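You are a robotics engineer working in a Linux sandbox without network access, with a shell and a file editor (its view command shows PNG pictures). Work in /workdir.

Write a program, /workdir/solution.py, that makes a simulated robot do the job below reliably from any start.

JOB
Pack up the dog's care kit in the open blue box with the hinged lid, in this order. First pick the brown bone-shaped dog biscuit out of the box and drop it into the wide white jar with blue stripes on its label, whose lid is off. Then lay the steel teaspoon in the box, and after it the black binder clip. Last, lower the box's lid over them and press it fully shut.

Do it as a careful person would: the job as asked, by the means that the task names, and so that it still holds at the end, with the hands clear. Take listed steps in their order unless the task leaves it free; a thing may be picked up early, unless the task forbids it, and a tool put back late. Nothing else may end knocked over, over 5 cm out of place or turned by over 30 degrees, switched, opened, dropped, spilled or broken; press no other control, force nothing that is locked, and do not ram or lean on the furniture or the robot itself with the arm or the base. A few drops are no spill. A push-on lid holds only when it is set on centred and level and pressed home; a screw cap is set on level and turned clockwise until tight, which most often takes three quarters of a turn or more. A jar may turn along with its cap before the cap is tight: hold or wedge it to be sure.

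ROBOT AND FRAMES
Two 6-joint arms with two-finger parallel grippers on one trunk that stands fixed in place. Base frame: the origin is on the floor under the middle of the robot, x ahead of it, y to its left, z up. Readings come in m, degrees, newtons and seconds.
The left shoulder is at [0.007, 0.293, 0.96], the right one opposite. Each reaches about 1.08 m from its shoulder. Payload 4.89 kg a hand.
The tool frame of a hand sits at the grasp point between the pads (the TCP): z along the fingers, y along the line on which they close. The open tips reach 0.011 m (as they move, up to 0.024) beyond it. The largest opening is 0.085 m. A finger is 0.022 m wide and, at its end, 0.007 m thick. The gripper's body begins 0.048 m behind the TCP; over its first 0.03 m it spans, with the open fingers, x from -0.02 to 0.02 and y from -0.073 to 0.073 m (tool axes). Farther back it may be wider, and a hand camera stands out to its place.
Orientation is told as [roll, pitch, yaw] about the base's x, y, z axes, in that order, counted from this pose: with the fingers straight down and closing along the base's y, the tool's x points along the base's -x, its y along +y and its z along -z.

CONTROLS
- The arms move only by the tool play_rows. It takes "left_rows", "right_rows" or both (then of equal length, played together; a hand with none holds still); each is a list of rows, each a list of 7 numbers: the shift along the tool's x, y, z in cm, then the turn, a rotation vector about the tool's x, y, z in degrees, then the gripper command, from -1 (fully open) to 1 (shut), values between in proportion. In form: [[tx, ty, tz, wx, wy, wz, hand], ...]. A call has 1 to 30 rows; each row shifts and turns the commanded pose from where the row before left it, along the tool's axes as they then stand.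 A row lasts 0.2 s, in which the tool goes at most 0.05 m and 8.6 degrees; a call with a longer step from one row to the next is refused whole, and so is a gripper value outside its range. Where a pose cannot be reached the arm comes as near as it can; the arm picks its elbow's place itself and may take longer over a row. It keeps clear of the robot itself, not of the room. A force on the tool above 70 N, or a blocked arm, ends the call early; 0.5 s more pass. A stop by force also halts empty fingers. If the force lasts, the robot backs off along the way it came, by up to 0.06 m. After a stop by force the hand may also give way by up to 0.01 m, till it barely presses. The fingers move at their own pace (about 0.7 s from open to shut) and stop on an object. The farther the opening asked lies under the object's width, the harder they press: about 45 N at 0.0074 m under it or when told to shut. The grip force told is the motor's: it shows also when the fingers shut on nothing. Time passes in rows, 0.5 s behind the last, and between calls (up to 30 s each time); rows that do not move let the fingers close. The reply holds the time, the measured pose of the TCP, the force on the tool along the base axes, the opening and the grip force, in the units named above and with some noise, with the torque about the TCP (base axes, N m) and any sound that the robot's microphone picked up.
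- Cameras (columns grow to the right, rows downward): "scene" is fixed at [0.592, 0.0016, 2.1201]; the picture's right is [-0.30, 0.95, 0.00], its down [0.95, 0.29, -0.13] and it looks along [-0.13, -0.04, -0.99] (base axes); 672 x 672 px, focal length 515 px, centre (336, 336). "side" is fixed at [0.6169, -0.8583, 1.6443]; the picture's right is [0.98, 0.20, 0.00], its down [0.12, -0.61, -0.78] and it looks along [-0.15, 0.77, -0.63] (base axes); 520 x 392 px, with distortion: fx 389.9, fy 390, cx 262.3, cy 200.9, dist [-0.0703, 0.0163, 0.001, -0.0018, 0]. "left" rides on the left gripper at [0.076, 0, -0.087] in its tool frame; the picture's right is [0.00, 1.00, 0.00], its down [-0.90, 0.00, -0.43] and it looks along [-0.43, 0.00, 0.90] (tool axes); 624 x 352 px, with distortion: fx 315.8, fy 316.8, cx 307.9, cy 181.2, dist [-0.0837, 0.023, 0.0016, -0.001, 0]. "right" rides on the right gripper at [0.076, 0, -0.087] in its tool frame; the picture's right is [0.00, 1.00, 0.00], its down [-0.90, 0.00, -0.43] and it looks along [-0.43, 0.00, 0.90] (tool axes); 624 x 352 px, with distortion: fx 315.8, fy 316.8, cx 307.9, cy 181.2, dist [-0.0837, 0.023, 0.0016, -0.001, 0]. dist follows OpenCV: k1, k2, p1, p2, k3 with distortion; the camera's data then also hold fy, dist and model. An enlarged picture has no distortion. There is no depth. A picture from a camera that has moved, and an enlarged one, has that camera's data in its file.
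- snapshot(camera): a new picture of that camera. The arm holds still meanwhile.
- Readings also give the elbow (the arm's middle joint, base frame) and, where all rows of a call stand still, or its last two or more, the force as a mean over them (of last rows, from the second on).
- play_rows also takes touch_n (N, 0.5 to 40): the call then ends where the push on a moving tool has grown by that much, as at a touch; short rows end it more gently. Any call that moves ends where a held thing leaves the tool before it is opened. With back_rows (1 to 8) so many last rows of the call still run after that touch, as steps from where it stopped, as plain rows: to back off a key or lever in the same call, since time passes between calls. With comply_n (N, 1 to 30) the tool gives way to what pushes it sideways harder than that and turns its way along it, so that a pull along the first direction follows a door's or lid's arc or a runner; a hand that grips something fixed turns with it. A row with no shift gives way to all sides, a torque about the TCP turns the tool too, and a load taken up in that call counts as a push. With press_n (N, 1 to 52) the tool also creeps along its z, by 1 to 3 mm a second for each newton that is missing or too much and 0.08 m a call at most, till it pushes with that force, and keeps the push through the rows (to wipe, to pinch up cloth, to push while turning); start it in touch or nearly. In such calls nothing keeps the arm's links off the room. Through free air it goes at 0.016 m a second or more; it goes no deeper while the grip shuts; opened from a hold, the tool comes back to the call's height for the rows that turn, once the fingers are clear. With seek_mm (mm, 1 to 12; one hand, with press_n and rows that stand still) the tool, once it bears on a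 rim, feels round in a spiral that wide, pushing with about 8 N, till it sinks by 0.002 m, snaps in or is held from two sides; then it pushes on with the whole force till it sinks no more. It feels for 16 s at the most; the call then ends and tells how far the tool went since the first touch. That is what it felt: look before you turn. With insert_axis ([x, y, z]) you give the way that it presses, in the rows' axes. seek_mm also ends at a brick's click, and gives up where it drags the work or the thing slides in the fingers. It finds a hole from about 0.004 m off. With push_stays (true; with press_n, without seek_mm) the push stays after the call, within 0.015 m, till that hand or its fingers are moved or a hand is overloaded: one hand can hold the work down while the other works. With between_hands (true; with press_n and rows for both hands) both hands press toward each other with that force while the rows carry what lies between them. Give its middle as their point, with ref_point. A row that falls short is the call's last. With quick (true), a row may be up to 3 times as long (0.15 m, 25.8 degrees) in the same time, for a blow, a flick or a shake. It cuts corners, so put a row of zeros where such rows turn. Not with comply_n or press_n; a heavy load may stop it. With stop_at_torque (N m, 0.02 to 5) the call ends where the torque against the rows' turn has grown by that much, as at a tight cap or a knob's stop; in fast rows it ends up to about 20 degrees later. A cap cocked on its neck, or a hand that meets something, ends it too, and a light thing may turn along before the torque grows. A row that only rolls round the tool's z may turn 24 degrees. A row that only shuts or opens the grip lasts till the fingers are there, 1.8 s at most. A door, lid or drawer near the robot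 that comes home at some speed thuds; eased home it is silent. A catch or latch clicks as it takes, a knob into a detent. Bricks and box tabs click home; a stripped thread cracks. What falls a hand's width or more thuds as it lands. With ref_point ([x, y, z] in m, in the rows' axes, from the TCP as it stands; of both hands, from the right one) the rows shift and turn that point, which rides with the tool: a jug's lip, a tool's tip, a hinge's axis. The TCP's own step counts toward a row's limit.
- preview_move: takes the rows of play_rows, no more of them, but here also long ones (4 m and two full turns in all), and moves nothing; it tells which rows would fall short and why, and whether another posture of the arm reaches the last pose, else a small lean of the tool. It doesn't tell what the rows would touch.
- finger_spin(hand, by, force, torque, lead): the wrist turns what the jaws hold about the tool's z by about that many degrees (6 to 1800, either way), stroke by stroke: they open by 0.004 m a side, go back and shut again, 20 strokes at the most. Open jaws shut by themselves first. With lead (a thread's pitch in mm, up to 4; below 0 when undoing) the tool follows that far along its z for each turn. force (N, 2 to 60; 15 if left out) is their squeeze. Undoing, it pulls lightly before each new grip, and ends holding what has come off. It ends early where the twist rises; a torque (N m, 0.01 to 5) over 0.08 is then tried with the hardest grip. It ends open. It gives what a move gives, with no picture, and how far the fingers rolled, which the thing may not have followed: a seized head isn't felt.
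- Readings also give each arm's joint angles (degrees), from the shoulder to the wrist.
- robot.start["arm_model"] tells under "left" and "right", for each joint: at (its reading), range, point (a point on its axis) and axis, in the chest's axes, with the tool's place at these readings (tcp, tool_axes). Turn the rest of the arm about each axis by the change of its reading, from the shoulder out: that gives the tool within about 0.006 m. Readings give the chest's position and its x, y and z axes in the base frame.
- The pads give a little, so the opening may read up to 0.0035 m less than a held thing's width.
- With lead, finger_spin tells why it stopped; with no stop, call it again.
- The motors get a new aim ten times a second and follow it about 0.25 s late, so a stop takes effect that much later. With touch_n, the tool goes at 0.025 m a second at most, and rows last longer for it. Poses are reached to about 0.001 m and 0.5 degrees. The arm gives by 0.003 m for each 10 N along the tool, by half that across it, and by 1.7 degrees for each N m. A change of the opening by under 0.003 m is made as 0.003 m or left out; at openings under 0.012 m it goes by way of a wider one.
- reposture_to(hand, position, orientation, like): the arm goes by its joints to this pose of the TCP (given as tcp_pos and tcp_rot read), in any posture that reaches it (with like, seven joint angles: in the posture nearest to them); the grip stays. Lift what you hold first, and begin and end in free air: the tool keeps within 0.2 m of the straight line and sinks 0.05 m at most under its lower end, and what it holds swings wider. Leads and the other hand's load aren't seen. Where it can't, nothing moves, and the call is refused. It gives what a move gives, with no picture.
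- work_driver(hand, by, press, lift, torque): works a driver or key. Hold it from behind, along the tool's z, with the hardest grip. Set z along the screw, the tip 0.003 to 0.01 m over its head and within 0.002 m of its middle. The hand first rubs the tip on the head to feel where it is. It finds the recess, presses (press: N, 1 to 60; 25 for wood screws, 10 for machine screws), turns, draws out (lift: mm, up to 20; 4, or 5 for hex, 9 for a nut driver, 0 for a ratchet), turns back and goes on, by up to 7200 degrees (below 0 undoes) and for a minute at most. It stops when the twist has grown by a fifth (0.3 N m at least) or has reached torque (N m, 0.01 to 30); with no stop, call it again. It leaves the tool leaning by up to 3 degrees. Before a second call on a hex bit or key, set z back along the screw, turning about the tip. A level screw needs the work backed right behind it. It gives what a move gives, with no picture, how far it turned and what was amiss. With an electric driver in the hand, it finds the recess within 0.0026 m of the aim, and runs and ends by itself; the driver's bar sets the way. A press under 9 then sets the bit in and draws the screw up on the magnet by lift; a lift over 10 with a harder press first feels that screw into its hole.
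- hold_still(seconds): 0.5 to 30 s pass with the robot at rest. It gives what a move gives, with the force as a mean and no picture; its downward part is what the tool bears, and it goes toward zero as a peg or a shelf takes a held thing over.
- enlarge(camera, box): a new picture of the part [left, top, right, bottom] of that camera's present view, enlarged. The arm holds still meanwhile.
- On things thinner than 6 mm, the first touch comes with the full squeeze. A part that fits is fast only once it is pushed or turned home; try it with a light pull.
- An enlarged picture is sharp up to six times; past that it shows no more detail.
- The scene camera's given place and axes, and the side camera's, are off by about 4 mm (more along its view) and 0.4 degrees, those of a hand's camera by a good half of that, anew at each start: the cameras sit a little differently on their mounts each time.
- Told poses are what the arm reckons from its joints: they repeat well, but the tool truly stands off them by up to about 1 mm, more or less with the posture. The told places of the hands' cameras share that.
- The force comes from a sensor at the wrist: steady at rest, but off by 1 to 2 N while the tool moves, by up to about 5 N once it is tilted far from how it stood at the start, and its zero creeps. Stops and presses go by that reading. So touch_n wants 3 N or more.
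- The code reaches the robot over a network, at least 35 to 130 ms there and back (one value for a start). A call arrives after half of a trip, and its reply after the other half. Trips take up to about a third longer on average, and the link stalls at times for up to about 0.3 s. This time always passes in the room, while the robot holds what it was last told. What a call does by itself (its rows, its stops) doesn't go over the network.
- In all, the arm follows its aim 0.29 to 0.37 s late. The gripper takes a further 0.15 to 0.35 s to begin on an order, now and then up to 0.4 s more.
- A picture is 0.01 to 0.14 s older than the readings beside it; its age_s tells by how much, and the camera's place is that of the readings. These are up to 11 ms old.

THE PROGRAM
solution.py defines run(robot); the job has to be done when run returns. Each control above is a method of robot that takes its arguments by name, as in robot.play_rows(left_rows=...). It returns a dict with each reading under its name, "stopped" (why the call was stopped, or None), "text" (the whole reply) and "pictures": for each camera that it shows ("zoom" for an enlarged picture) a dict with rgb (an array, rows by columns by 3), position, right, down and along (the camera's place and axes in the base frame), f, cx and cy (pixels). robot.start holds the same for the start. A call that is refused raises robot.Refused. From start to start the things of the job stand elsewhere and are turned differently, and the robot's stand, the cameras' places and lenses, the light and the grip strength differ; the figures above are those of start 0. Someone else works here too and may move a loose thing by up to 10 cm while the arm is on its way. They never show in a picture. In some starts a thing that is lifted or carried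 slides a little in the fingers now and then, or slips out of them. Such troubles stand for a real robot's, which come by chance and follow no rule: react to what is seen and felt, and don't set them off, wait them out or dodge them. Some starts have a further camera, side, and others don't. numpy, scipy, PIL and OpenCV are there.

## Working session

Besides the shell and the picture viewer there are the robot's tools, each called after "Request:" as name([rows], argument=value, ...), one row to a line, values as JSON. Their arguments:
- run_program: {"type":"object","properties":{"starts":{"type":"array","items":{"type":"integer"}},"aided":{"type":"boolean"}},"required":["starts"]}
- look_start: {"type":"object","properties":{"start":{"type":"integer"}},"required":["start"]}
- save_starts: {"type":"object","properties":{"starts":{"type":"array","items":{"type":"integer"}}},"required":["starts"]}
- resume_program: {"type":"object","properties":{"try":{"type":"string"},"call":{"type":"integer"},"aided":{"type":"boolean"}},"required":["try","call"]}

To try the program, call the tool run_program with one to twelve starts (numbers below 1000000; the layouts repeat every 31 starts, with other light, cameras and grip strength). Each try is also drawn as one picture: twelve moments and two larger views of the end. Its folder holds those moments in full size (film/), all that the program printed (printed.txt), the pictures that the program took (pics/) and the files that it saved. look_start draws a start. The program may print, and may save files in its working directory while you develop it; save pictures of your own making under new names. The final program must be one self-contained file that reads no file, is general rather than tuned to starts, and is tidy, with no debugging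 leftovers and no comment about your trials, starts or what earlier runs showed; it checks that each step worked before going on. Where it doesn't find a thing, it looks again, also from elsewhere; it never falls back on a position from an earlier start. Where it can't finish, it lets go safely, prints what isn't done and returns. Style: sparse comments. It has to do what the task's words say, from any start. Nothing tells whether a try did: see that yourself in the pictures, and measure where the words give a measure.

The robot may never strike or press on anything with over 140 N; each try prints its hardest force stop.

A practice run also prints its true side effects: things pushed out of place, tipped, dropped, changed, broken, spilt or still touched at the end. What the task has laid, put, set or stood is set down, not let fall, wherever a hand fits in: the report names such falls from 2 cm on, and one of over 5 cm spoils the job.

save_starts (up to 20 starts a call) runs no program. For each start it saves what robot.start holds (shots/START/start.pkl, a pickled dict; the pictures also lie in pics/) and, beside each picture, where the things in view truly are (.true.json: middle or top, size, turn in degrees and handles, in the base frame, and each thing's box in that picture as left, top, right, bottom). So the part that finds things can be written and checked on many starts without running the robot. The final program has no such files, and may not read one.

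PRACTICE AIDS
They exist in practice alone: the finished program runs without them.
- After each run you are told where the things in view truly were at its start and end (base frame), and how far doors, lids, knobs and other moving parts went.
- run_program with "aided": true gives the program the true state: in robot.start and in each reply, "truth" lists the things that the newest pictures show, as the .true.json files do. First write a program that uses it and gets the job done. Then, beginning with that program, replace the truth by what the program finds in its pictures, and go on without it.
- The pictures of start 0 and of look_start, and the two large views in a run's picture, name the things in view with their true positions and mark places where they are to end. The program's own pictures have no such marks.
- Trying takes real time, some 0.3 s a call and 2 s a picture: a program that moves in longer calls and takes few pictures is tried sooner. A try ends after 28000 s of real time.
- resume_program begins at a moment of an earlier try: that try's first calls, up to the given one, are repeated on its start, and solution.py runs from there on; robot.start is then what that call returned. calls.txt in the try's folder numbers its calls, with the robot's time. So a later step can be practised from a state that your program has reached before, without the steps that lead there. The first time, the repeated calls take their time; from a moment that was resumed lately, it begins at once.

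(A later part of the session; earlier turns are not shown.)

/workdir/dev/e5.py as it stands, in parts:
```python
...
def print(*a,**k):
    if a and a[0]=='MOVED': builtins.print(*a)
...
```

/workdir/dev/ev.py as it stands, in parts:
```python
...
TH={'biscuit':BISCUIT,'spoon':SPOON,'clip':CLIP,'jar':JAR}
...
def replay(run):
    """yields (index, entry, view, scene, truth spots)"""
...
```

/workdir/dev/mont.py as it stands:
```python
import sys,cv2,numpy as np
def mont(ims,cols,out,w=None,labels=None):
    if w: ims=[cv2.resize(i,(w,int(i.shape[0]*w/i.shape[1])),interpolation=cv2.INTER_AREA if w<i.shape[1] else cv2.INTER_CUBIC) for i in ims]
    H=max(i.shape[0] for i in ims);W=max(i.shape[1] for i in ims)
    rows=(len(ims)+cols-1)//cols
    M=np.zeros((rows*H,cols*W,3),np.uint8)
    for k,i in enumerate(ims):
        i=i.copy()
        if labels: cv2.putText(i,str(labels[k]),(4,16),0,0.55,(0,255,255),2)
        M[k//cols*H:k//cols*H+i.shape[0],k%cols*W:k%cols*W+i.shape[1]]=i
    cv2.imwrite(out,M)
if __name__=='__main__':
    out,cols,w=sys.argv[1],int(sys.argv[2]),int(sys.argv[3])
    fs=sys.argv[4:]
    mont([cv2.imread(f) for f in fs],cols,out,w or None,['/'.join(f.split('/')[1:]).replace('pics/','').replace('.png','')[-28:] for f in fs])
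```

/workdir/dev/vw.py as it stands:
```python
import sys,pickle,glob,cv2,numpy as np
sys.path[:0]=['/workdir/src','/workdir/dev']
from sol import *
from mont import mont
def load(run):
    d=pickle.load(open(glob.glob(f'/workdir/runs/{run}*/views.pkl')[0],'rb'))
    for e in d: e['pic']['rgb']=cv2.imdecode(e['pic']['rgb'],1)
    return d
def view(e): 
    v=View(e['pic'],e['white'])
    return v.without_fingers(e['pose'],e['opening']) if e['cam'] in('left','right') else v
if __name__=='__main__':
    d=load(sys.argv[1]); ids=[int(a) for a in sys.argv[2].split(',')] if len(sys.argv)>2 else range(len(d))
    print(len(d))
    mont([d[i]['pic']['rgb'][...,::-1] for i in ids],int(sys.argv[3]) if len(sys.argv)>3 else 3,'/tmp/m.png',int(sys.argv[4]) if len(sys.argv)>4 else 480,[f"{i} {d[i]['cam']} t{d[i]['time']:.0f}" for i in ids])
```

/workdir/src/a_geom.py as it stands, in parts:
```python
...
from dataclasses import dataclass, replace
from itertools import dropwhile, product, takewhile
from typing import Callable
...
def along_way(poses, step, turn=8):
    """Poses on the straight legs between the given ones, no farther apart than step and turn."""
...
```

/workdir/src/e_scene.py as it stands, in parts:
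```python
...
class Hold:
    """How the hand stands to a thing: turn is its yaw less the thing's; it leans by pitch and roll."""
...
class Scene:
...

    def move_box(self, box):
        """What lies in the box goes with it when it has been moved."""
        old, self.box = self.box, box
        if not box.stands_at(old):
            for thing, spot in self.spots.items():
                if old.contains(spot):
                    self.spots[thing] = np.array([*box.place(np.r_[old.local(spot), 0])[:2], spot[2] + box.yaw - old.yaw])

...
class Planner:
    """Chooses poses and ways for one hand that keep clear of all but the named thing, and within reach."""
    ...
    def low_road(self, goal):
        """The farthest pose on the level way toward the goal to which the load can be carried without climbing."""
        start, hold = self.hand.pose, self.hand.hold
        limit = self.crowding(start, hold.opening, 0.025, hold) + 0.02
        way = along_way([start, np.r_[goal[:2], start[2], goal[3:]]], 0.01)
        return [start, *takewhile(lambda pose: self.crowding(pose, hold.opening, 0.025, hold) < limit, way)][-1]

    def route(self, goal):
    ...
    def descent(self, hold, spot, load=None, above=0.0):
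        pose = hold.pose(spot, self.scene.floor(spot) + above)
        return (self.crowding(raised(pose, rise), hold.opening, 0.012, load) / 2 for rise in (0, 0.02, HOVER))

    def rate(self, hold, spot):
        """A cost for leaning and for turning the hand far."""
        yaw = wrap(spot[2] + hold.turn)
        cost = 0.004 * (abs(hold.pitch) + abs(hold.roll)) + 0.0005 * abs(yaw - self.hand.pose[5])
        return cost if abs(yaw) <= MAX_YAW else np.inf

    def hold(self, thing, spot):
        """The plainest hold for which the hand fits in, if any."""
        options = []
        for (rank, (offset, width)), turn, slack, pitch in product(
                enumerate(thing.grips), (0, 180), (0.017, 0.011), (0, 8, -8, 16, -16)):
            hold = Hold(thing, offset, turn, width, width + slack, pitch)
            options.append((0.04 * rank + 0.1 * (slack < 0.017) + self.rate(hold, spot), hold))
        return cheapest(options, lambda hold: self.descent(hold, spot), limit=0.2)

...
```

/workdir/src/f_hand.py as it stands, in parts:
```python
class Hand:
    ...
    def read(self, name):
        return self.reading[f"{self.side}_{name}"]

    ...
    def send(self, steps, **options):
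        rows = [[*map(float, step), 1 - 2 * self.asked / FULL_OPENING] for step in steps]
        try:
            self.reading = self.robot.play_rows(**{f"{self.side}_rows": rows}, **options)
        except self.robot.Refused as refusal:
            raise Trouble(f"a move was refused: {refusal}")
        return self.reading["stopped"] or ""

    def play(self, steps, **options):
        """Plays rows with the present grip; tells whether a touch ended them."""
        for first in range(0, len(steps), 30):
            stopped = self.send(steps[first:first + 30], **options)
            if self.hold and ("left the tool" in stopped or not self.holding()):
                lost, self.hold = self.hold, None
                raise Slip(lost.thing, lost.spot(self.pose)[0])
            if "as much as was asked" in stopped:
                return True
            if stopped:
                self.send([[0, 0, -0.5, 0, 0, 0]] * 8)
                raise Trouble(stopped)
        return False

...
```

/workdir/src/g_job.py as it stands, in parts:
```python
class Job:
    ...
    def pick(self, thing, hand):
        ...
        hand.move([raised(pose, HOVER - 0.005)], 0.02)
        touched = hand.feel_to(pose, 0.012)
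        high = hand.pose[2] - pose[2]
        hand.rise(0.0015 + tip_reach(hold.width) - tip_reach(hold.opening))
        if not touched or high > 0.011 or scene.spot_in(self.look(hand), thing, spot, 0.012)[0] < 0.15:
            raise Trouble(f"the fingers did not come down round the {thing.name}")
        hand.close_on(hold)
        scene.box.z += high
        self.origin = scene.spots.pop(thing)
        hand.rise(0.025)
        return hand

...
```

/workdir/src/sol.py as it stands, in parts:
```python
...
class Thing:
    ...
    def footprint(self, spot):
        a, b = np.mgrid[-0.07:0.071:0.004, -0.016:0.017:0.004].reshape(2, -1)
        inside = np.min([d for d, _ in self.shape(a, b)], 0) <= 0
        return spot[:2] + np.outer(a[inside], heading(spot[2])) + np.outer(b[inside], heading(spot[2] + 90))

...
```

Request:
run_program(starts=[55,56,57,58,59,60,61,32,45], aided=true)

```text
start 55: the program ran to its end; ended at 246 s after 133 calls; force stops 0; side effects: none; picture: runs/019_start55/film.png
truly, at the start (base frame, m): dog biscuit middle [0.57, 0.01, 0.925], turned 0.0 degrees; chew jar middle [0.634, -0.344, 0.966], turned -68.0 degrees; teaspoon middle [0.638, 0.266, 0.922], turned 132.0 degrees; lunch box top [0.57, 0.01, 0.919], turned -90.0 degrees; bag clip middle [0.518, 0.365, 0.923], turned 98.0 degrees; lunch box lid middle [0.682, 0.01, 1.025], turned to 105.0 degrees (shut 0.0, open 105.0); lunch box middle [0.57, 0.01, 0.936], turned -90.0 degrees; supplement bottle middle [0.74, 0.35, 0.957], turned -20.0 degrees; supplement bottle middle [0.725, 0.49, 0.965], turned -10.0 degrees
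truly, at the end (base frame, m): dog biscuit middle [0.634, -0.344, 0.925], turned 1.0 degrees; chew jar middle [0.634, -0.344, 0.966], turned -68.0 degrees; teaspoon middle [0.556, -0.008, 0.926], turned 93.0 degrees; lunch box top [0.576, -0.012, 0.919], turned -86.0 degrees; bag clip middle [0.593, -0.01, 0.927], turned -177.0 degrees; lunch box lid middle [0.574, -0.012, 0.982], turned to -0.0 degrees (shut 0.0, open 105.0); supplement bottle middle [0.74, 0.35, 0.957], turned -20.0 degrees
truly, parts that move: lunch box lid turns from 0 (shut) to 105 (open) degrees: 105 at the start, -0 to 105 on the way, -0 at the end; pill drawer slides from 0 (shut) to 410 (open) mm: 0 at the start, 0 to 0 on the way, 0 at the end; turntable tray turns from 0 (shut) to 360 (open) degrees: 0 at the start, 0 to 0 on the way, 0 at the end
Done: the biscuit is in the jar, the spoon and the clip are in the box, and its lid is shut.

start 56: the program ran to its end; ended at 234 s after 132 calls; force stops 0; side effects: none; picture: runs/019_start56/film.png
truly, at the start (base frame, m): dog biscuit middle [0.57, -0.09, 0.925], turned 0.0 degrees; chew jar middle [0.666, -0.274, 0.966], turned -86.0 degrees; teaspoon middle [0.553, 0.137, 0.922], turned -3.0 degrees; lunch box top [0.57, -0.09, 0.919], turned -90.0 degrees; bag clip middle [0.446, 0.337, 0.923], turned 116.0 degrees; lunch box lid middle [0.682, -0.09, 1.025], turned to 105.0 degrees (shut 0.0, open 105.0); supplement bottle middle [0.74, 0.25, 0.957], turned -20.0 degrees; lunch box middle [0.57, -0.09, 0.936], turned -90.0 degrees
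truly, at the end (base frame, m): dog biscuit middle [0.664, -0.28, 0.925], turned -24.0 degrees; chew jar middle [0.666, -0.274, 0.966], turned -86.0 degrees; teaspoon middle [0.554, -0.098, 0.926], turned -88.0 degrees; lunch box top [0.571, -0.091, 0.919], turned -90.0 degrees; bag clip middle [0.579, -0.049, 0.929], turned 80.0 degrees; lunch box lid middle [0.569, -0.091, 0.982], turned to -0.0 degrees (shut 0.0, open 105.0); treat pouch middle [0.585, 0.58, 1.005], turned -40.0 degrees; lid middle [0.7, 0.51, 1.014], turned 60.0 degrees; supplement bottle middle [0.725, 0.39, 0.965], turned -10.0 degrees; pill vial middle [0.7, 0.51, 0.966], turned 60.0 degrees
truly, parts that move: lunch box lid turns from 0 (shut) to 105 (open) degrees: 105 at the start, -0 to 105 on the way, -0 at the end; pill drawer slides from 0 (shut) to 410 (open) mm: 0 at the start, 0 to 0 on the way, 0 at the end; battery drawer slides from 0 (shut) to 410 (open) mm: 0 at the start, 0 to 0 on the way, 0 at the end
Done: the biscuit is in the jar, the spoon and the clip are in the box, and its lid is shut.

start 57: the program ran to its end; ended at 129 s after 73 calls; force stops 0; side effects: none; picture: runs/019_start57/film.png
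truly, at the start (base frame, m): dog biscuit middle [0.57, -0.09, 0.925], turned 0.0 degrees; chew jar middle [0.506, -0.42, 0.966], turned -61.0 degrees; teaspoon middle [0.468, -0.065, 0.922], turned -85.0 degrees; lunch box top [0.57, -0.09, 0.919], turned -90.0 degrees; bag clip middle [0.491, 0.446, 0.923], turned -177.0 degrees; lunch box lid middle [0.682, -0.09, 1.025], turned to 105.0 degrees (shut 0.0, open 105.0); lunch box middle [0.57, -0.09, 0.936], turned -90.0 degrees; flea tabs box middle [0.861, -0.194, 0.986], turned -7.0 degrees; powder tub middle [0.8, -0.46, 0.973], turned -30.0 degrees
truly, at the end (base frame, m): dog biscuit middle [0.503, -0.42, 0.925], turned 2.0 degrees; chew jar middle [0.506, -0.42, 0.966], turned -61.0 degrees; teaspoon middle [0.468, -0.065, 0.922], turned -85.0 degrees; lunch box top [0.57, -0.09, 0.919], turned -90.0 degrees; bag clip middle [0.491, 0.446, 0.923], turned -177.0 degrees; lunch box lid middle [0.682, -0.09, 1.025], turned to 105.0 degrees (shut 0.0, open 105.0); treat pouch middle [0.585, 0.58, 1.005], turned -40.0 degrees; lid middle [0.7, 0.51, 1.014], turned 60.0 degrees; supplement bottle middle [0.725, 0.39, 0.965], turned -10.0 degrees; pill vial middle [0.7, 0.51, 0.966], turned 60.0 degrees
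truly, parts that move: lunch box lid turns from 0 (shut) to 105 (open) degrees: 105 at the start, 105 to 105 on the way, 105 at the end; pill drawer slides from 0 (shut) to 410 (open) mm: 0 at the start, 0 to 0 on the way, 0 at the end
Trouble: the fingers did not come down round the biscuit.
Trouble: there is no room for the hand at the spoon.
Trouble: there is no room for the hand at the spoon.
Trouble: there is no room for the hand at the spoon.
Trouble: there is no room for the hand at the spoon.
Trouble: there is no room for the hand at the spoon.
Trouble: there is no room for the hand at the spoon.
Not done: lay the spoon in the box, lay the clip in the box, shut the lid.

start 58: the program ran to its end; ended at 257 s after 144 calls; force stops 0; side effects: none; picture: runs/019_start58/film.png
truly, at the start (base frame, m): dog biscuit middle [0.57, 0.01, 0.925], turned 0.0 degrees; chew jar middle [0.578, -0.336, 0.966], turned -106.0 degrees; teaspoon middle [0.654, 0.219, 0.922], turned 57.0 degrees; lunch box top [0.57, 0.01, 0.919], turned -90.0 degrees; bag clip middle [0.452, 0.138, 0.923], turned -152.0 degrees; lunch box lid middle [0.682, 0.01, 1.025], turned to 105.0 degrees (shut 0.0, open 105.0); lunch box middle [0.57, 0.01, 0.936], turned -90.0 degrees
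truly, at the end (base frame, m): dog biscuit middle [0.575, -0.337, 0.925], turned 2.0 degrees; chew jar middle [0.578, -0.336, 0.966], turned -106.0 degrees; teaspoon middle [0.577, -0.026, 0.926], turned 90.0 degrees; lunch box top [0.59, -0.012, 0.919], turned -89.0 degrees; bag clip middle [0.612, -0.036, 0.927], turned -90.0 degrees; lunch box lid middle [0.587, -0.012, 0.982], turned to -0.0 degrees (shut 0.0, open 105.0); supplement bottle middle [0.74, 0.35, 0.957], turned -20.0 degrees
truly, parts that move: lunch box lid turns from 0 (shut) to 105 (open) degrees: 105 at the start, -0 to 105 on the way, -0 at the end; pill drawer slides from 0 (shut) to 410 (open) mm: 0 at the start, 0 to 0 on the way, 0 at the end; turntable tray turns from 0 (shut) to 360 (open) degrees: 0 at the start, 0 to 0 on the way, 0 at the end
Trouble: the spoon slipped out of the fingers.
Done: the biscuit is in the jar, the spoon and the clip are in the box, and its lid is shut.

start 59: the program ran to its end; ended at 276 s after 148 calls; force stops 0; side effects: none; picture: runs/019_start59/film.png
truly, at the start (base frame, m): dog biscuit middle [0.57, -0.09, 0.925], turned 0.0 degrees; chew jar middle [0.544, -0.485, 0.966], turned -78.0 degrees; teaspoon middle [0.517, 0.203, 0.922], turned -139.0 degrees; lunch box top [0.57, -0.09, 0.919], turned -90.0 degrees; bag clip middle [0.747, 0.088, 0.923], turned 165.0 degrees; lunch box lid middle [0.682, -0.09, 1.025], turned to 105.0 degrees (shut 0.0, open 105.0); lunch box middle [0.57, -0.09, 0.936], turned -90.0 degrees
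truly, at the end (base frame, m): dog biscuit middle [0.551, -0.489, 0.925], turned 0.0 degrees; chew jar middle [0.544, -0.485, 0.966], turned -78.0 degrees; teaspoon middle [0.554, -0.094, 0.927], turned -90.0 degrees; lunch box top [0.571, -0.09, 0.919], turned -90.0 degrees; bag clip middle [0.591, -0.07, 0.927], turned 0.0 degrees; lunch box lid middle [0.568, -0.09, 0.982], turned to -0.0 degrees (shut 0.0, open 105.0); treat pouch middle [0.585, 0.58, 1.005], turned -40.0 degrees; lid middle [0.7, 0.51, 1.014], turned 60.0 degrees; supplement bottle middle [0.725, 0.39, 0.965], turned -10.0 degrees; pill vial middle [0.7, 0.51, 0.966], turned 60.0 degrees
truly, parts that move: lunch box lid turns from 0 (shut) to 105 (open) degrees: 105 at the start, -0 to 105 on the way, -0 at the end; pill drawer slides from 0 (shut) to 410 (open) mm: 0 at the start, 0 to 0 on the way, 0 at the end; turntable tray turns from 0 (shut) to 360 (open) degrees: 0 at the start, 0 to 0 on the way, 0 at the end
Trouble: the spoon slipped out of the fingers.
Done: the biscuit is in the jar, the spoon and the clip are in the box, and its lid is shut.

start 60: the program ran to its end; ended at 242 s after 130 calls; force stops 0; side effects: none; picture: runs/019_start60/film.png
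truly, at the start (base frame, m): dog biscuit middle [0.57, -0.09, 0.925], turned 0.0 degrees; chew jar middle [0.531, -0.47, 0.966], turned -54.0 degrees; teaspoon middle [0.654, 0.23, 0.922], turned -104.0 degrees; lunch box top [0.57, -0.09, 0.919], turned -90.0 degrees; bag clip middle [0.591, 0.406, 0.923], turned 31.0 degrees; lunch box lid middle [0.682, -0.09, 1.025], turned to 105.0 degrees (shut 0.0, open 105.0); lunch box middle [0.57, -0.09, 0.936], turned -90.0 degrees
truly, at the end (base frame, m): dog biscuit middle [0.528, -0.472, 0.925], turned 3.0 degrees; chew jar middle [0.531, -0.47, 0.966], turned -54.0 degrees; teaspoon middle [0.549, -0.09, 0.926], turned -92.0 degrees; lunch box top [0.571, -0.09, 0.919], turned -90.0 degrees; bag clip middle [0.588, -0.088, 0.927], turned 0.0 degrees; lunch box lid middle [0.568, -0.09, 0.982], turned to -0.0 degrees (shut 0.0, open 105.0); treat pouch middle [0.585, 0.58, 1.005], turned -40.0 degrees; lid middle [0.7, 0.51, 1.014], turned 60.0 degrees; supplement bottle middle [0.725, 0.39, 0.965], turned -10.0 degrees; pill vial middle [0.7, 0.51, 0.966], turned 60.0 degrees
truly, parts that move: lunch box lid turns from 0 (shut) to 105 (open) degrees: 105 at the start, -0 to 105 on the way, -0 at the end; pill drawer slides from 0 (shut) to 410 (open) mm: 0 at the start, 0 to 0 on the way, 0 at the end; turntable tray turns from 0 (shut) to 360 (open) degrees: 0 at the start, 0 to 0 on the way, 0 at the end
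Done: the biscuit is in the jar, the spoon and the clip are in the box, and its lid is shut.

start 61: the program ran to its end; ended at 238 s after 132 calls; force stops 0; side effects: none; picture: runs/019_start61/film.png
truly, at the start (base frame, m): dog biscuit middle [0.62, 0.01, 0.925], turned 0.0 degrees; chew jar middle [0.642, -0.345, 0.966], turned -122.0 degrees; teaspoon middle [0.649, 0.189, 0.922], turned -47.0 degrees; lunch box top [0.62, 0.01, 0.919], turned -90.0 degrees; bag clip middle [0.564, 0.561, 0.923], turned -144.0 degrees; lunch box lid middle [0.732, 0.01, 1.025], turned to 105.0 degrees (shut 0.0, open 105.0); lunch box middle [0.62, 0.01, 0.936], turned -90.0 degrees
truly, at the end (base frame, m): dog biscuit middle [0.637, -0.346, 0.925], turned 0.0 degrees; chew jar middle [0.642, -0.345, 0.966], turned -122.0 degrees; teaspoon middle [0.603, 0.017, 0.926], turned -92.0 degrees; lunch box top [0.621, 0.01, 0.919], turned -90.0 degrees; bag clip middle [0.647, 0.032, 0.927], turned -90.0 degrees; lunch box lid middle [0.618, 0.01, 0.982], turned to -0.0 degrees (shut 0.0, open 105.0)
truly, parts that move: lunch box lid turns from 0 (shut) to 105 (open) degrees: 105 at the start, -0 to 105 on the way, -0 at the end; pill drawer slides from 0 (shut) to 410 (open) mm: 0 at the start, 0 to 0 on the way, 0 at the end; battery drawer slides from 0 (shut) to 410 (open) mm: 0 at the start, 0 to 0 on the way, 0 at the end
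Trouble: the clip is no longer under the hand.
Done: the biscuit is in the jar, the spoon and the clip are in the box, and its lid is shut.

start 32: the program ran to its end; ended at 299 s after 167 calls; force stops 0; side effects: none; picture: runs/019_start32/film.png
truly, at the start (base frame, m): dog biscuit middle [0.57, -0.09, 0.925], turned 0.0 degrees; chew jar middle [0.481, -0.339, 0.966], turned -118.0 degrees; teaspoon middle [0.652, 0.11, 0.922], turned -81.0 degrees; lunch box top [0.57, -0.09, 0.919], turned -90.0 degrees; bag clip middle [0.586, 0.261, 0.923], turned 81.0 degrees; lunch box lid middle [0.682, -0.09, 1.025], turned to 105.0 degrees (shut 0.0, open 105.0); lunch box middle [0.57, -0.09, 0.936], turned -90.0 degrees
truly, at the end (base frame, m): dog biscuit middle [0.483, -0.343, 0.925], turned 1.0 degrees; chew jar middle [0.481, -0.339, 0.966], turned -118.0 degrees; teaspoon middle [0.56, -0.089, 0.926], turned -88.0 degrees; lunch box top [0.571, -0.09, 0.919], turned -90.0 degrees; bag clip middle [0.588, -0.052, 0.927], turned 180.0 degrees; lunch box lid middle [0.568, -0.09, 0.982], turned to -0.0 degrees (shut 0.0, open 105.0); treat pouch middle [0.585, 0.58, 1.005], turned -40.0 degrees; lid middle [0.7, 0.51, 1.014], turned 60.0 degrees; supplement bottle middle [0.725, 0.39, 0.965], turned -10.0 degrees; pill vial middle [0.7, 0.51, 0.966], turned 60.0 degrees
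truly, parts that move: lunch box lid turns from 0 (shut) to 105 (open) degrees: 105 at the start, -0 to 105 on the way, -0 at the end; pill drawer slides from 0 (shut) to 410 (open) mm: 0 at the start, 0 to 0 on the way, 0 at the end; turntable tray turns from 0 (shut) to 360 (open) degrees: 0 at the start, 0 to 0 on the way, 0 at the end
Trouble: the biscuit slipped out of the fingers.
Trouble: stopped in row 1 (right hand): the held thing left the tool; the commanded pose is now the measured one.
Trouble: the spoon slipped out of the fingers.
Done: the biscuit is in the jar, the spoon and the clip are in the box, and its lid is shut.

start 45: the program ran to its end; ended at 127 s after 86 calls; force stops 0; side effects: none; picture: runs/019_start45/film.png
truly, at the start (base frame, m): dog biscuit middle [0.62, -0.04, 0.925], turned 0.0 degrees; chew jar middle [0.594, -0.468, 0.966], turned -81.0 degrees; teaspoon middle [0.53, 0.252, 0.922], turned 169.0 degrees; lunch box top [0.62, -0.04, 0.919], turned -90.0 degrees; bag clip middle [0.552, 0.403, 0.923], turned 50.0 degrees; lunch box lid middle [0.732, -0.04, 1.025], turned to 105.0 degrees (shut 0.0, open 105.0)
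truly, at the end (base frame, m): dog biscuit middle [0.591, -0.47, 0.925], turned 1.0 degrees; chew jar middle [0.594, -0.468, 0.966], turned -81.0 degrees; teaspoon middle [0.53, 0.252, 0.922], turned 169.0 degrees; lunch box top [0.62, -0.04, 0.919], turned -90.0 degrees; bag clip middle [0.552, 0.403, 0.923], turned 50.0 degrees; lunch box lid middle [0.732, -0.04, 1.025], turned to 105.0 degrees (shut 0.0, open 105.0)
truly, parts that move: lunch box lid turns from 0 (shut) to 105 (open) degrees: 105 at the start, 105 to 105 on the way, 105 at the end; pill drawer slides from 0 (shut) to 410 (open) mm: 0 at the start, 0 to 0 on the way, 0 at the end
Trouble: the spoon is no longer under the hand.
Trouble: the spoon is no longer under the hand.
Trouble: the spoon is no longer under the hand.
Trouble: the spoon is no longer under the hand.
Trouble: the spoon is no longer under the hand.
Trouble: the spoon is no longer under the hand.
Not done: lay the spoon in the box, lay the clip in the box, shut the lid.
```

```bash
cd /workdir; for r in 55 58; do echo == $r; grep -nE 'X\(' runs/019_start$r/log.txt | cut -c1-150; done; echo == 45; grep -vE 'route|vantage' runs/019_start45/log.txt | grep -B12 -A3 -m2 'pick RAISED' | cut -c1-130; echo == 57; grep -vE 'route|vantage' runs/019_start57/log.txt | grep -B8 -m1 'drag RAISED' | cut -c1-130; echo == 32;  grep -vE 'vantage' runs/019_start32/log.txt | grep -B6 -A34 -m1 'RAISED' | cut -c1-150
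```

```text
== 55
2:1 LOOK 0 left B(0.570 0.010 0.925 0.0 0) J(0.634 -0.344 0.966 -68.0 0) S(0.638 0.266 0.922 132.0 0) C(0.518 0.365 0.923 98.0 0) X(0.570 0.010 0.936 
31:27 LOOK 6 right X(0.570 0.010 0.937 -90.0 0)
151:151 LOOK 23 left S(0.557 -0.008 0.926 93.0 0) C(0.589 0.010 0.985 180.0 0) X(0.576 -0.012 0.936 -86.0 0)
== 58
2:2 LOOK 0 left B(0.570 0.010 0.925 0.0 0) J(0.578 -0.336 0.966 -106.0 0) S(0.654 0.219 0.922 57.0 0) C(0.452 0.138 0.923 -152.0 0) X(0.570 0.010 0.93
31:23 LOOK 6 right X(0.570 0.010 0.937 -90.0 0)
118:111 LOOK 17 left S(0.556 -0.005 0.985 90.0 3) X(0.570 0.005 0.937 -90.0 0)
182:169 LOOK 27 left S(0.576 -0.026 0.926 90.0 0) C(0.594 -0.019 0.987 -91.0 0) X(0.589 -0.012 0.936 -90.0 0)
240:227 LOOK 39 right C(0.612 -0.036 0.927 -90.0 0) X(0.589 -0.012 0.936 -89.0 0)
== 45
64 spot_in v9 spoon [.5530 .2460 165] .0160 > (.4953,[.5510 .2470 170])
64 spot_in v10 spoon [.5530 .2460 165] .0160 > (.4361,[.5350 .2560 -15])
64 search spoon L () > [.5390 .2540 -14] [14s]
73 grip .0520 > None L [.4599 .0802 1.2288 0 -18 0] op .0525 0 Fz 1.5000
75 move > False L [.5388 .2535 1.0563 -0 -0 -0] op .0525 .1000 Fz -.1000
75 LOOK 12 left
75 spot_in v12 spoon [.5390 .2540 -14] .1200 > (.5046,[.5260 .2510 -9])
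75 hold > Hold(off -0.008 t0 op 0.024 p0 r0) pen 0.00
77 grip .0240 > None L [.5389 .2534 1.0559 -0 -0 -0] op .0244 .1000 Fz .3000
78 move > False L [.5184 .2528 .9849 -0 0 -9] op .0244 0 Fz .8000
78 LOOK 13 left
78 spot_in v13 spoon [.5260 .2510 -9] .1200 > (.3834,[.5250 .2520 -8])
78 pick RAISED the spoon is no longer under the hand
81 move > False L [.5261 .2508 1.0542 0 -0 -0] op .0244 .1000 Fz -.2000
82 grip .0520 > None L [.5257 .2507 1.0546 0 -0 -0] op .0525 .1000 Fz .3000
82 LOOK 14 left
82 spot_in v14 spoon [.5260 .2510 -9] .1200 > (.5078,[.5490 .2480 168])
82 hold > Hold(off -0.008 t180 op 0.024 p0 r0) pen 0.00
84 grip .0240 > None L [.5257 .2507 1.0546 0 -0 -0] op .0244 .1000 Fz .1000
86 move > False L [.5570 .2461 .9846 0 0 -12] op .0244 .1000 Fz .5000
86 LOOK 15 left
86 spot_in v15 spoon [.5490 .2480 168] .1200 > (.4454,[.5240 .2520 -8])
86 hold > Hold(off -0.008 t0 op 0.024 p0 r0) pen 0.00
88 move > False L [.5159 .2532 .9840 -0 -0 -8] op .0244 0 Fz .4000
88 LOOK 16 left
88 spot_in v16 spoon [.5240 .2520 -8] .1200 > (.3860,[.5450 .2490 168])
88 pick RAISED the spoon is no longer under the hand
90 move > False L [.5235 .2526 1.0547 -0 -0 -0] op .0244 0 Fz .1000
91 grip .0520 > None L [.5238 .2517 1.0549 -0 -0 -0] op .0525 .1000 Fz .3000
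91 LOOK 17 left
== 57
96 search spoon L () > [.4690 -.0550 -82] [13s]
102 grip .0520 > None L [.4605 .0797 1.2287 0 -18 -0] op .0524 .1000 Fz -.1000
104 move > False L [.4687 -.0547 1.0554 0 0 0] op .0524 .1000 Fz .2000
104 LOOK 17 left
104 spot_in v17 spoon [.4690 -.0550 -82] .1200 > (.6483,[.4690 -.0550 -82]) [2s]
104 hold > None pen -1.00
104 LOOK 18 left
104 spot_in v18 spoon [.4690 -.0550 -82] .1200 > (.6434,[.4680 -.0550 -82])
104 drag RAISED there is no room for the hand at the spoon
== 32
21 move > False R [.5735 -.0911 .9577 -0 -0 -0] op .0453 .1000 Fz .2000
25 move > True R [.5735 -.0912 .9406 -0 -0 -0] op .0453 .1000 Fz .7000
26 move > False R [.5733 -.0910 .9437 -0 -0 -0] op .0453 .1000 Fz -.3000
26 LOOK 6 right X(0.570 -0.090 0.937 -90.0 0)
26 spot_in v6 biscuit [.5733 -.0914 -180] .0120 > (.7102,[.5733 -.0914 -182])
28 grip .0260 > None R [.5733 -.0910 .9437 -0 -0 -0] op .0279 8.5 Fz -.1000
31 move RAISED the biscuit slipped out of the fingers
31 pick RAISED the biscuit slipped out of the fingers
31 route > ([.5733 -.0911 1.0586 0 0 0]) pen 0.00
34 move RAISED stopped in row 1 (right hand): the held thing left the tool; the comma
34 pick RAISED stopped in row 1 (right hand): the held thing left the tool; the comma
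34 route > ([.5733 -.0911 1.0586 0 0 0]) pen 0.00
35 move > False R [.5728 -.0912 1.0582 -0 -0 -0] op .0248 0 Fz -.3000
36 grip .0520 > None R [.5736 -.0917 1.0584 -0 -0 -0] op .0527 0 Fz -.2000
36 LOOK 7 right B(0.570 -0.091 0.925 -1.0 0)
36 spot_in v7 biscuit [.5733 -.0911 -180] .1200 > (.8657,[.5723 -.0924 -183])
36 stroke > ([.5736 -.0685 .9618 0 0 -3],[.5714 -.1104 .9618 0 0 -3]) pen 0.00
39 grip 0 > None R [.5736 -.0917 1.0584 -0 -0 -0] op 0 26 Fz -.5000
39 route > ([.5736 -.0685 1.0068 0 0 -3]) pen 0.00
40 move > False R [.5730 -.0682 1.0067 -0 0 -3] op 0 26 Fz .3000
44 move > False R [.5720 -.1100 .9615 -0 0 -3] op 0 27 Fz -.4000
46 move > False R [.5719 -.1102 1.0068 -0 0 -3] op 0 25 Fz -.1000
46 route > ([.5723 -.0924 1.0586 0 0 0]) pen 0.00
47 move > False R [.5723 -.0931 1.0586 0 0 0] op 0 26 Fz -.3000
49 grip .0520 > None R [.5723 -.0932 1.0588 0 0 0] op .0521 .1000 Fz -.1000
49 LOOK 8 right
49 spot_in v8 biscuit [.5723 -.0924 -183] .1200 > (.8651,[.5723 -.0924 -183])
49 LOOK 9 right
49 spot_in v9 biscuit [.5723 -.0924 -183] .1200 > (.8646,[.5723 -.0924 -183])
49 hold > Hold(off 0.000 t180 op 0.045 p0 r0) pen 0.00
52 grip .0450 > None R [.5724 -.0932 1.0588 0 0 0] op .0450 .1000 Fz 0
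52 route > ([.5723 -.0924 .9856 0 0 -3]) pen 0.00
54 move > False R [.5720 -.0919 .9850 -0 -0 -3] op .0450 .1000 Fz .2000
54 LOOK 10 right
54 spot_in v10 biscuit [.5723 -.0924 -183] .1200 > (.8439,[.5713 -.0924 -182])
55 move > False R [.5715 -.0929 .9809 -0 -0 -2] op .0450 0 Fz .2000
57 move > False R [.5717 -.0925 .9598 -0 1 -1] op .0450 0 Fz .5000
62 move > True R [.5716 -.0926 .9405 -0 -0 -1] op .0450 .1000 Fz .9000
62 move > False R [.5715 -.0926 .9441 -0 -0 -1] op .0450 0 Fz -.2000
62 LOOK 11 right
62 spot_in v11 biscuit [.5713 -.0924 -182] .0120 > (.7537,[.5713 -.0934 -182])
```

```bash
cd /workdir; grep -vE 'vantage' runs/019_start55/log.txt | awk '$1>=140 && $1<=152' | cut -c1-230; echo;  grep -vE 'vantage' runs/019_start58/log.txt | awk '($1>=100 && $1<=112)||($1>=158 && $1<=170)' | cut -c1-230; python3 - <<'E'
import sys; sys.path[:0]=['/workdir/dev','/workdir/src']
from vw import *
a=load('019_start45'); b=load('019_start57'); c=load('019_start56')
ims=[a[12],a[13],b[17],c[-8]]
i=[k for k,e in enumerate(c) if 'clip' in (e['spots'] or {}) and not e['held'] and e['cam']=='left' and abs(e['pose'][1]+0.09)<0.02][0]
ims[3]=c[i]
mont([e['pic']['rgb'][...,::-1] for e in ims],2,'/tmp/m.png',900,['45 v12','45 v13','57 v17','56'])
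E
```

```text
142 move > False L [.5345 .3684 .9646 0 0 6] op .0320 30 Fz .2000
142 pick clip L > L Box(0.5694 0.0117 0.9149 -0.2 103.5) [8s]
142 berth > [.5874 .0261 270] pen 0.28
142 low_road > [.5708 .1337 .9646 0 0 63] pen 0.28
148 move > False L [.5706 .1332 .9654 -0 -0 63] op .0320 30 Fz .6000
148 route > ([.5706 .1332 1.0704 -0 -0 63],[.5874 .0261 1.0704 0 0 90],[.5874 .0261 1.0024 0 0 90]) pen 4.19
151 move > False L [.5885 .0264 1.0016 0 0 90] op .0320 30 Fz .6000
151 LOOK 23 left S(0.557 -0.008 0.926 93.0 0) C(0.589 0.010 0.985 180.0 0) X(0.576 -0.012 0.936 -86.0 0)
151 check_load L v23 > None Hold(off 0.000 t180 op 0.032 p0 r0)
151 LOOK 24 right
151 fit_box > (Box(0.5745 -0.0087 0.9149 3.3 103.5),.9349)
151 berth > [.5916 .0068 273] pen 0.28
151 route > ([.5916 .0068 1.0024 0 0 93]) pen 0.00

101 move > True L [.6341 .1751 .9390 0 -0 63] op .0238 0 Fz .7000
102 move > False L [.6339 .1751 .9412 0 -0 63] op .0238 .1000 Fz -.3000
102 LOOK 16 left
102 spot_in v16 spoon [.6379 .1817 63] .0120 > (.5969,[.6359 .1777 63])
104 grip 0 > None L [.6339 .1751 .9411 0 -0 63] op .0063 35 Fz -.2000
107 move > False L [.6339 .1743 .9652 0 -0 63] op .0063 34 Fz -.9000
107 pick spoon L > L Box(0.5731 0.0049 0.9148 -0.4 103.7) [4s]
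107 berth > [.5551 .0050 90] pen 0.01
107 low_road > [.6339 .1743 .9652 0 -0 63] pen 0.01
107 move > False L [.6339 .1743 .9652 0 -0 63] op .0063 34 Fz -.9000
107 route > ([.6339 .1743 1.0252 0 -0 63],[.5550 .1743 1.0252 0 -0 76],[.5550 -.0030 1.0252 0 0 90],[.5550 -.0030 1.0033 0 0 90]) pen 1.24
111 move > False L [.5557 -.0031 1.0040 0 0 89] op .0063 34 Fz 0
111 LOOK 17 left S(0.556 -0.005 0.985 90.0 3) X(0.570 0.005 0.937 -90.0 0)
111 check_load L v17 > None Hold(off -0.008 t0 op 0.006 p0 r0)
111 LOOK 18 right
111 fit_box > (Box(0.5761 0.0018 0.9148 -0.9 103.7),.9168)
111 berth > [.5581 .0021 89] pen 0.01
111 route > ([.5580 -.0059 .9983 0 0 89]) pen 0.00
112 move > False L [.5580 -.0054 .9976 0 -0 89] op .0063 35 Fz -.2000
158 move > True L [.4496 .1520 .9361 0 0 -65] op .0488 .1000 Fz .3000
159 move > False L [.4494 .1523 .9391 0 0 -65] op .0488 0 Fz -.6000
159 LOOK 26 left
159 spot_in v26 clip [.4500 .1530 -64] .0120 > (.5298,[.4520 .1550 -72])
161 grip 0 > None L [.4495 .1523 .9393 0 0 -65] op .0320 36 Fz -.3000
164 move > False L [.4494 .1525 .9648 0 0 -65] op .0320 36 Fz -.6000
164 pick clip L > L Box(0.5700 0.0011 0.9148 -1.5 103.7) [12s]
164 berth > [.5790 -.0191 -1.4559] pen 0.28
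164 low_road > [.4906 .0979 .9648 0 0 -45] pen 0.28
166 move > False L [.4911 .0979 .9646 -0 0 -44] op .0320 35 Fz -.5000
166 route > ([.4911 .0979 1.0246 -0 0 -44],[.5790 -.0191 1.0246 0 0 -1],[.5790 -.0191 1.0023 0 0 -1]) pen 3.66
169 move > False L [.5794 -.0195 1.0024 -0 -0 -1] op .0320 36 Fz .6000
169 LOOK 27 left S(0.576 -0.026 0.926 90.0 0) C(0.594 -0.019 0.987 -91.0 0) X(0.589 -0.012 0.936 -90.0 0)
169 check_load L v27 > None Hold(off 0.000 t0 op 0.032 p0 r0)
169 LOOK 28 right C(0.594 -0.020 0.987 -91.0 0)
169 fit_box > (Box(0.5874 -0.0159 0.9148 0.2 103.7),.8954)
169 berth > [.5969 -.0359 .1985] pen 0.28
169 route > ([.5969 -.0359 1.0023 0 0 0]) pen 0.01
```

View /tmp/m.png

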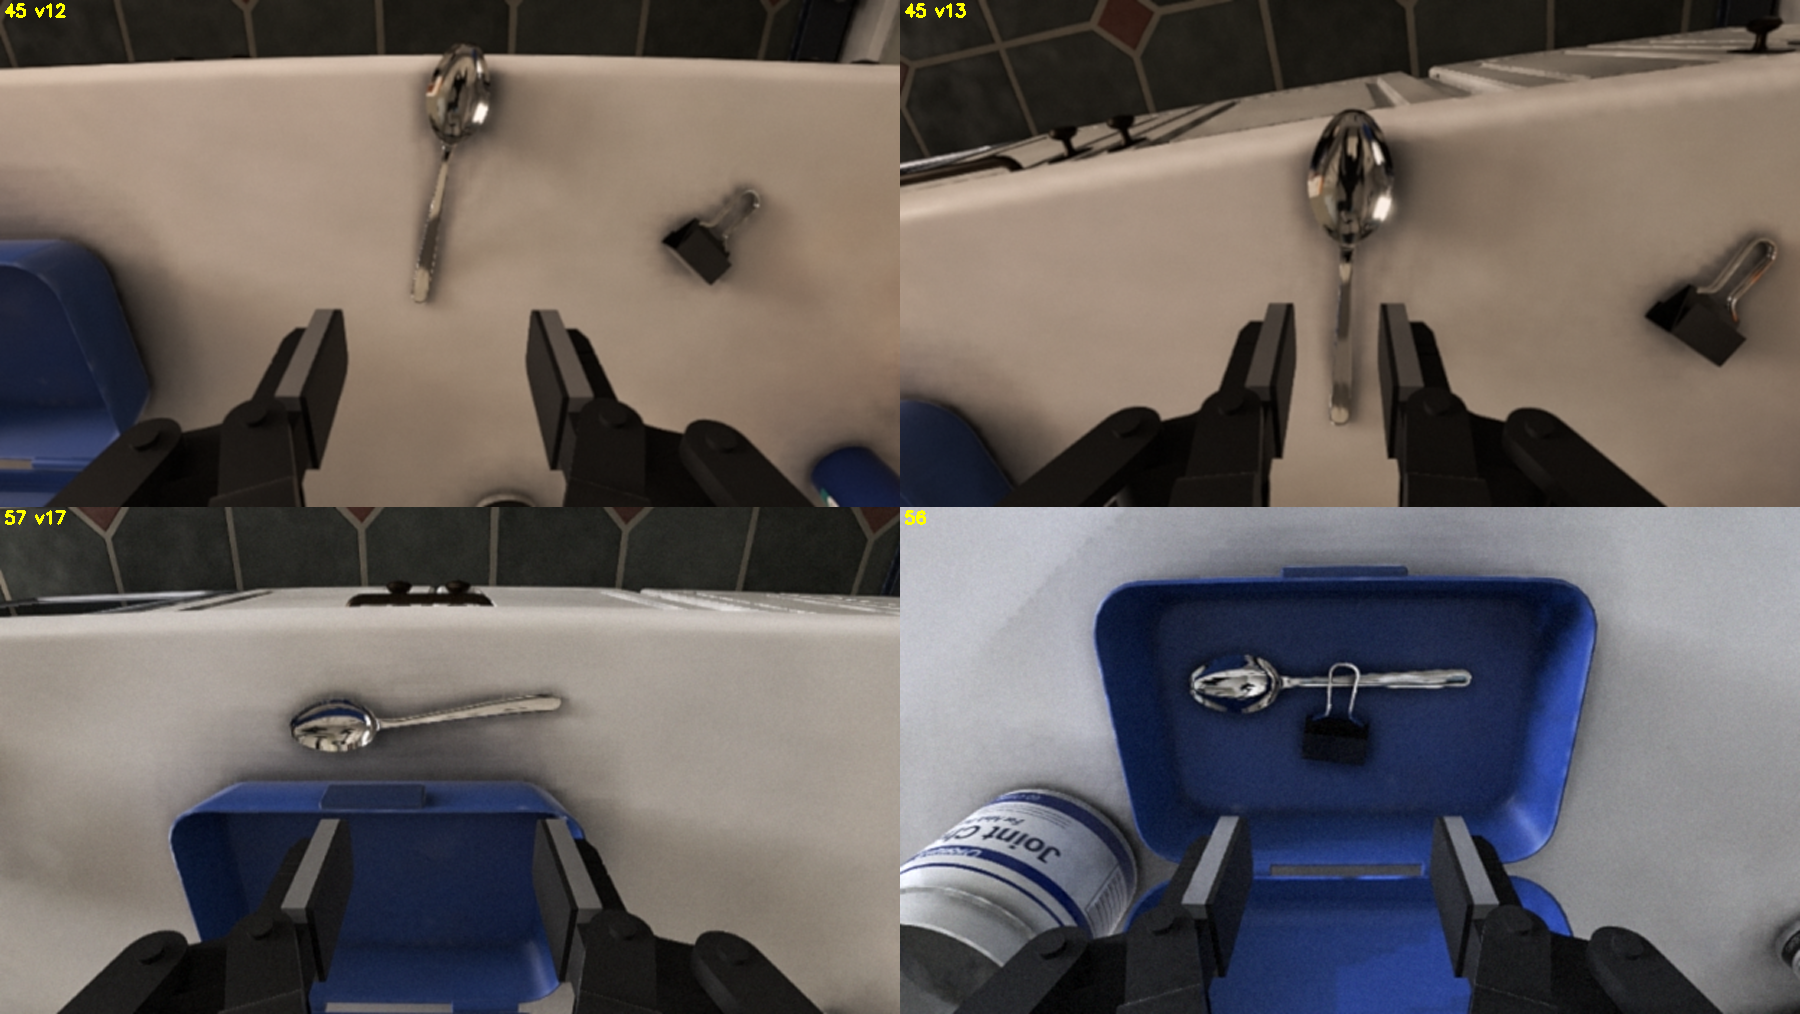

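```bash
cd /workdir; cat dev/ev.py; cat /tmp/e1.py; grep -E 'hold|drag|stroke' runs/017_start37/log.txt runs/019_start59/log.txt runs/017_start49/log.txt | cut -c1-170; grep -h 'hold >' runs/01[79]*/log.txt | sed 's/^[0-9]* //' | awk '{print $4,$7,$8,$9}' | sort | uniq -c
```

```text
import sys;sys.path.insert(0,'/workdir/dev')
from vw import *
import os
from multiprocessing import Pool
cv2.setNumThreads(1)
TH={'biscuit':BISCUIT,'spoon':SPOON,'clip':CLIP,'jar':JAR}
NM={'dog biscuit':'biscuit','teaspoon':'spoon','bag clip':'clip','chew jar':'jar'}
def true_spot(n,t):
    x,y=t['centre'][:2];yaw=t.get('yaw') or 0
    if n=='clip': yaw+=90;return np.array([*np.array([x,y])-0.0145*heading(yaw),yaw])
    return np.array([x,y,yaw])
def replay(run):
    """yields (index, entry, view, scene, truth spots)"""
    d=load(run);T={};sc=None
    for i,e in enumerate(d):
        for t in e['truth'] or []:
            if t['name'] in NM and 'centre' in t: T[NM[t['name']]]=t
        v=view(e)
        if e['box']:
            if sc is None: sc=Scene(Box(*e['box']),[view(x) for x in d[:i]])
            sc.box=Box(*e['box']);sc.spots={TH[k]:s for k,s in e['spots'].items()}
            if e['cam']!='scene': sc.carve(v)
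            yield i,e,v,sc,{n:(true_spot(n,t),t) for n,t in T.items()}
def runs(pat='0*'):
    return [os.path.basename(os.path.dirname(f)) for f in sorted(glob.glob(f'/workdir/runs/{pat}/views.pkl')) if not '/010_' in f]
def hull(sc,xy):
    ix=int(round((xy[0]-sc.cells[0,0,0,0])/0.01));iy=int(round((xy[1]+0.8)/0.01))
    if ix<0 or ix>=len(sc.cells) or iy>=160 or iy<0: return 0
    return int(np.logical_and.accumulate(~sc.empty[ix,iy]).sum())
import sys;sys.path.insert(0,'/workdir/dev')
from ev import *
def one(run):
    out=[]
    for i,e,v,sc,T in replay(run):
        if e['held'] or e['time']>260: continue
        far=e['cam']=='scene' or e['pose'][2]>1.2
        for n in('spoon','clip'):
            if n not in T: continue
            s,t=T[n]
            if t['centre'][2]>0.93 or sc.box.contains(s): continue
            if far:
                if e['cam']=='right' or (n=='clip' and 'spoon' not in e['spots']) or (n=='spoon' and e['time']<30): continue
                c,h=np.array([sc.edge+0.2,0]),(0.21,0.7)
            else:
                if e['pose'][2]<0.97 or n not in e['spots']: continue
                c,h=e['spots'][n],0.12
            a,p=sc.spot_in(v,TH[n],s,0.025) if np.all(np.abs(s-np.r_[c[:2],0])[:2]<h) else (None,None)
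            b,q=sc.spot_in(v,TH[n],c,h,[np.r_[s[:2]+k*heading(s[2]),0] for k in np.arange(-.12,.121,.02)])
            out.append((run,i,n,'scene' if e['cam']=='scene' else 'far' if far else 'close',a,hull(sc,s),b,q,None if q is None else hull(sc,q)))
    return out
if __name__=='__main__':
    R=sum(Pool(2).map(one,runs(),1),[]);pickle.dump(R,open('/tmp/e1.pkl','wb'))
    for n in('spoon','clip'):
        for k in('scene','far','close'):
            r=[x for x in R if x[2]==n and x[3]==k]
            print(n,k,'true',' '.join('%.2f/%d'%(x[4],x[5]) for x in sorted([x for x in r if x[4] is not None],key=lambda x:x[4])[:9]),'| hull',sorted([x[5] for x in r if x[4] is not None])[::max(1,len(r)//8)])
            print('   false',' '.join('%.2f/%s'%(x[6],x[8]) for x in sorted(r,key=lambda x:-x[6])[:14]))
runs/017_start37/log.txt:14 hold > Hold(off 0.000 t180 op 0.045 p0 r0) pen 0.00
runs/017_start37/log.txt:32 hold > None pen -1.00
runs/017_start37/log.txt:34 drag > ([.5937 .0161 .9590 0 0 -4],[.6112 -.0142 .9590 0 0 -4]) pen 0.00
runs/017_start37/log.txt:53 hold > Hold(off 0.000 t180 op 0.045 p0 r0) pen 0.00
runs/017_start37/log.txt:104 hold > Hold(off -0.008 t0 op 0.024 p0 r0) pen 0.00
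runs/017_start37/log.txt:160 hold > None pen -1.00
runs/017_start37/log.txt:162 drag > ([.7739 .1550 .9575 -7 -10 -36],[.7839 .1723 .9575 -7 -10 -36]) pen 0.00
runs/017_start37/log.txt:182 hold > Hold(off 0.000 t0 op 0.049 p16 r0) pen 0.00
runs/019_start59/log.txt:12 hold > Hold(off 0.000 t180 op 0.045 p0 r0) pen 0.00
runs/019_start59/log.txt:67 hold > Hold(off -0.008 t180 op 0.024 p0 r0) pen 0.00
runs/019_start59/log.txt:72 hold > Hold(off -0.008 t180 op 0.024 p0 r0) pen 0.00
runs/019_start59/log.txt:97 hold > Hold(off -0.008 t0 op 0.024 p0 r0) pen 0.00
runs/019_start59/log.txt:154 hold > Hold(off 0.000 t180 op 0.049 p0 r0) pen 0.00
runs/017_start49/log.txt:12 hold > Hold(off 0.000 t180 op 0.045 p0 r0) pen 0.00
runs/017_start49/log.txt:67 hold > Hold(off -0.008 t0 op 0.024 p0 r0) pen 0.00
runs/017_start49/log.txt:125 hold > Hold(off 0.000 t180 op 0.049 p-8 r0) pen 0.01
      1 -0.008 0.024 p-16 r0)
     37 -0.008 0.024 p0 r0)
      1 0.000 0.039 p8 r0)
     26 0.000 0.045 p0 r0)
      1 0.000 0.049 p-8 r0)
     19 0.000 0.049 p0 r0)
      1 0.000 0.049 p16 r0)
      1 0.006 0.023 p-16 r0)
     11 pen   
```

```bash
cd /workdir; cat > dev/sub.py <<'E'
def sub(f,a,b):
    f='/workdir/'+f; s=open(f).read(); assert s.count(a)==1,(f,a,s.count(a)); open(f,'w').write(s.replace(a,b))
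E
python3 - <<'E'
import sys; sys.path.insert(0,'dev')
from sub import sub
sub('src/e_scene.py','''    def move_box(self, box):''','''    def take(self, thing):
        """The place of a thing that has been picked up is empty; gives its spot."""
        spot = self.spots.pop(thing)
        self.empty[cKDTree(thing.footprint(spot)).query(self.cells[:, :, 0, :2])[0] < 0.03] = True
        return spot

    def move_box(self, box):''')
sub('src/g_job.py','self.origin = scene.spots.pop(thing)','self.origin = scene.take(thing)')
sub('src/e_scene.py','''        start, hold = self.hand.pose, self.hand.hold
        limit = self.crowding(start, hold.opening, 0.025, hold) + 0.02
        way = along_way([start, np.r_[goal[:2], start[2], goal[3:]]], 0.01)
        return [start, *takewhile(lambda pose: self.crowding(pose, hold.opening, 0.025, hold) < limit, way)][-1]
''','''        last, hold, least = self.hand.pose, self.hand.hold, np.inf
        for pose in [last] + along_way([last, np.r_[goal[:2], last[2], goal[3:]]], 0.01):
            crowding = self.crowding(pose, hold.opening, 0.025, hold)
            if crowding > least + 0.01:
                break
            last, least = pose, min(least, crowding)
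        return last
''')
sub('src/a_geom.py',', product, takewhile',', product')
sub('src/f_hand.py','''                lost, self.hold = self.hold, None
''','''                lost, self.hold, self.asked = self.hold, None, self.hold.width + 0.009
                self.send([np.zeros(6)])
''')
sub('src/e_scene.py','''        for (rank, (offset, width)), turn, slack, pitch in product(
                enumerate(thing.grips), (0, 180), (0.017, 0.011), (0, 8, -8, 16, -16)):
            hold = Hold(thing, offset, turn, width, width + slack, pitch)
            options.append((0.04 * rank + 0.1 * (slack < 0.017) + self.rate(hold, spot), hold))
''','''        rolls = (0,) if thing.brittle else (0, 7, -7, 14, -14)
        for (rank, (offset, width)), turn, slack, pitch, roll in product(
                enumerate(thing.grips), (0, 180), (0.017, 0.011), (0, 8, -8, 16, -16), rolls):
            hold = Hold(thing, offset, turn, width, width + slack, pitch, roll)
            options.append((0.04 * rank + 0.1 * (slack < 0.017) + 0.01 * abs(roll) + self.rate(hold, spot), hold))
''')
E
./build.sh dev/debug.py
cat > /tmp/e4.py <<'E'
import sys;sys.path.insert(0,'/workdir/dev')
from ev import *
class H: pass
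for run,n in (('019_start57','spoon'),('017_start53','spoon'),('014_start42','spoon'),('017_start37','clip'),('019_start59','clip'),('017_start51','clip')):
    for i,e,v,sc,T in replay(run):
        if n in e['spots'] and not e['held'] and e['cam']=='left' and e['pose'][2]<1.1:
            h=H();h.side='left';h.pose=e['pose'];s=e['spots'][n]
            P=Planner(sc,h,TH[n]);ho=P.hold(TH[n],s)
            print(run,s.round(3),ho and (ho.offset,ho.turn,ho.opening,ho.pitch,ho.roll,round(sum(P.descent(ho,s)),2)));break
E
python3 /tmp/e4.py
```

```text
019_start57 [ 4.69e-01 -5.50e-02 -8.25e+01] (-0.022, 0, 0.025, 0, 14, np.float64(0.01))
017_start53 [ 5.04e-01  5.10e-02 -8.40e+01] (-0.008, 0, 0.024, 0, 0, np.float64(0.0))
014_start42 [ 5.11e-01  4.50e-02 -7.95e+01] (-0.008, 0, 0.024, -8, 7, np.float64(0.0))
017_start37 [   0.77     0.155 -129.   ] (0, 180, 0.049, 0, -14, np.float64(0.0))
019_start59 [ 7.520e-01  1.030e-01 -1.065e+02] (0, 180, 0.049, 0, 0, np.float64(0.0))
017_start51 [  0.676   0.179 -69.   ] (0, 0, 0.049, 0, 0, np.float64(0.0))
```

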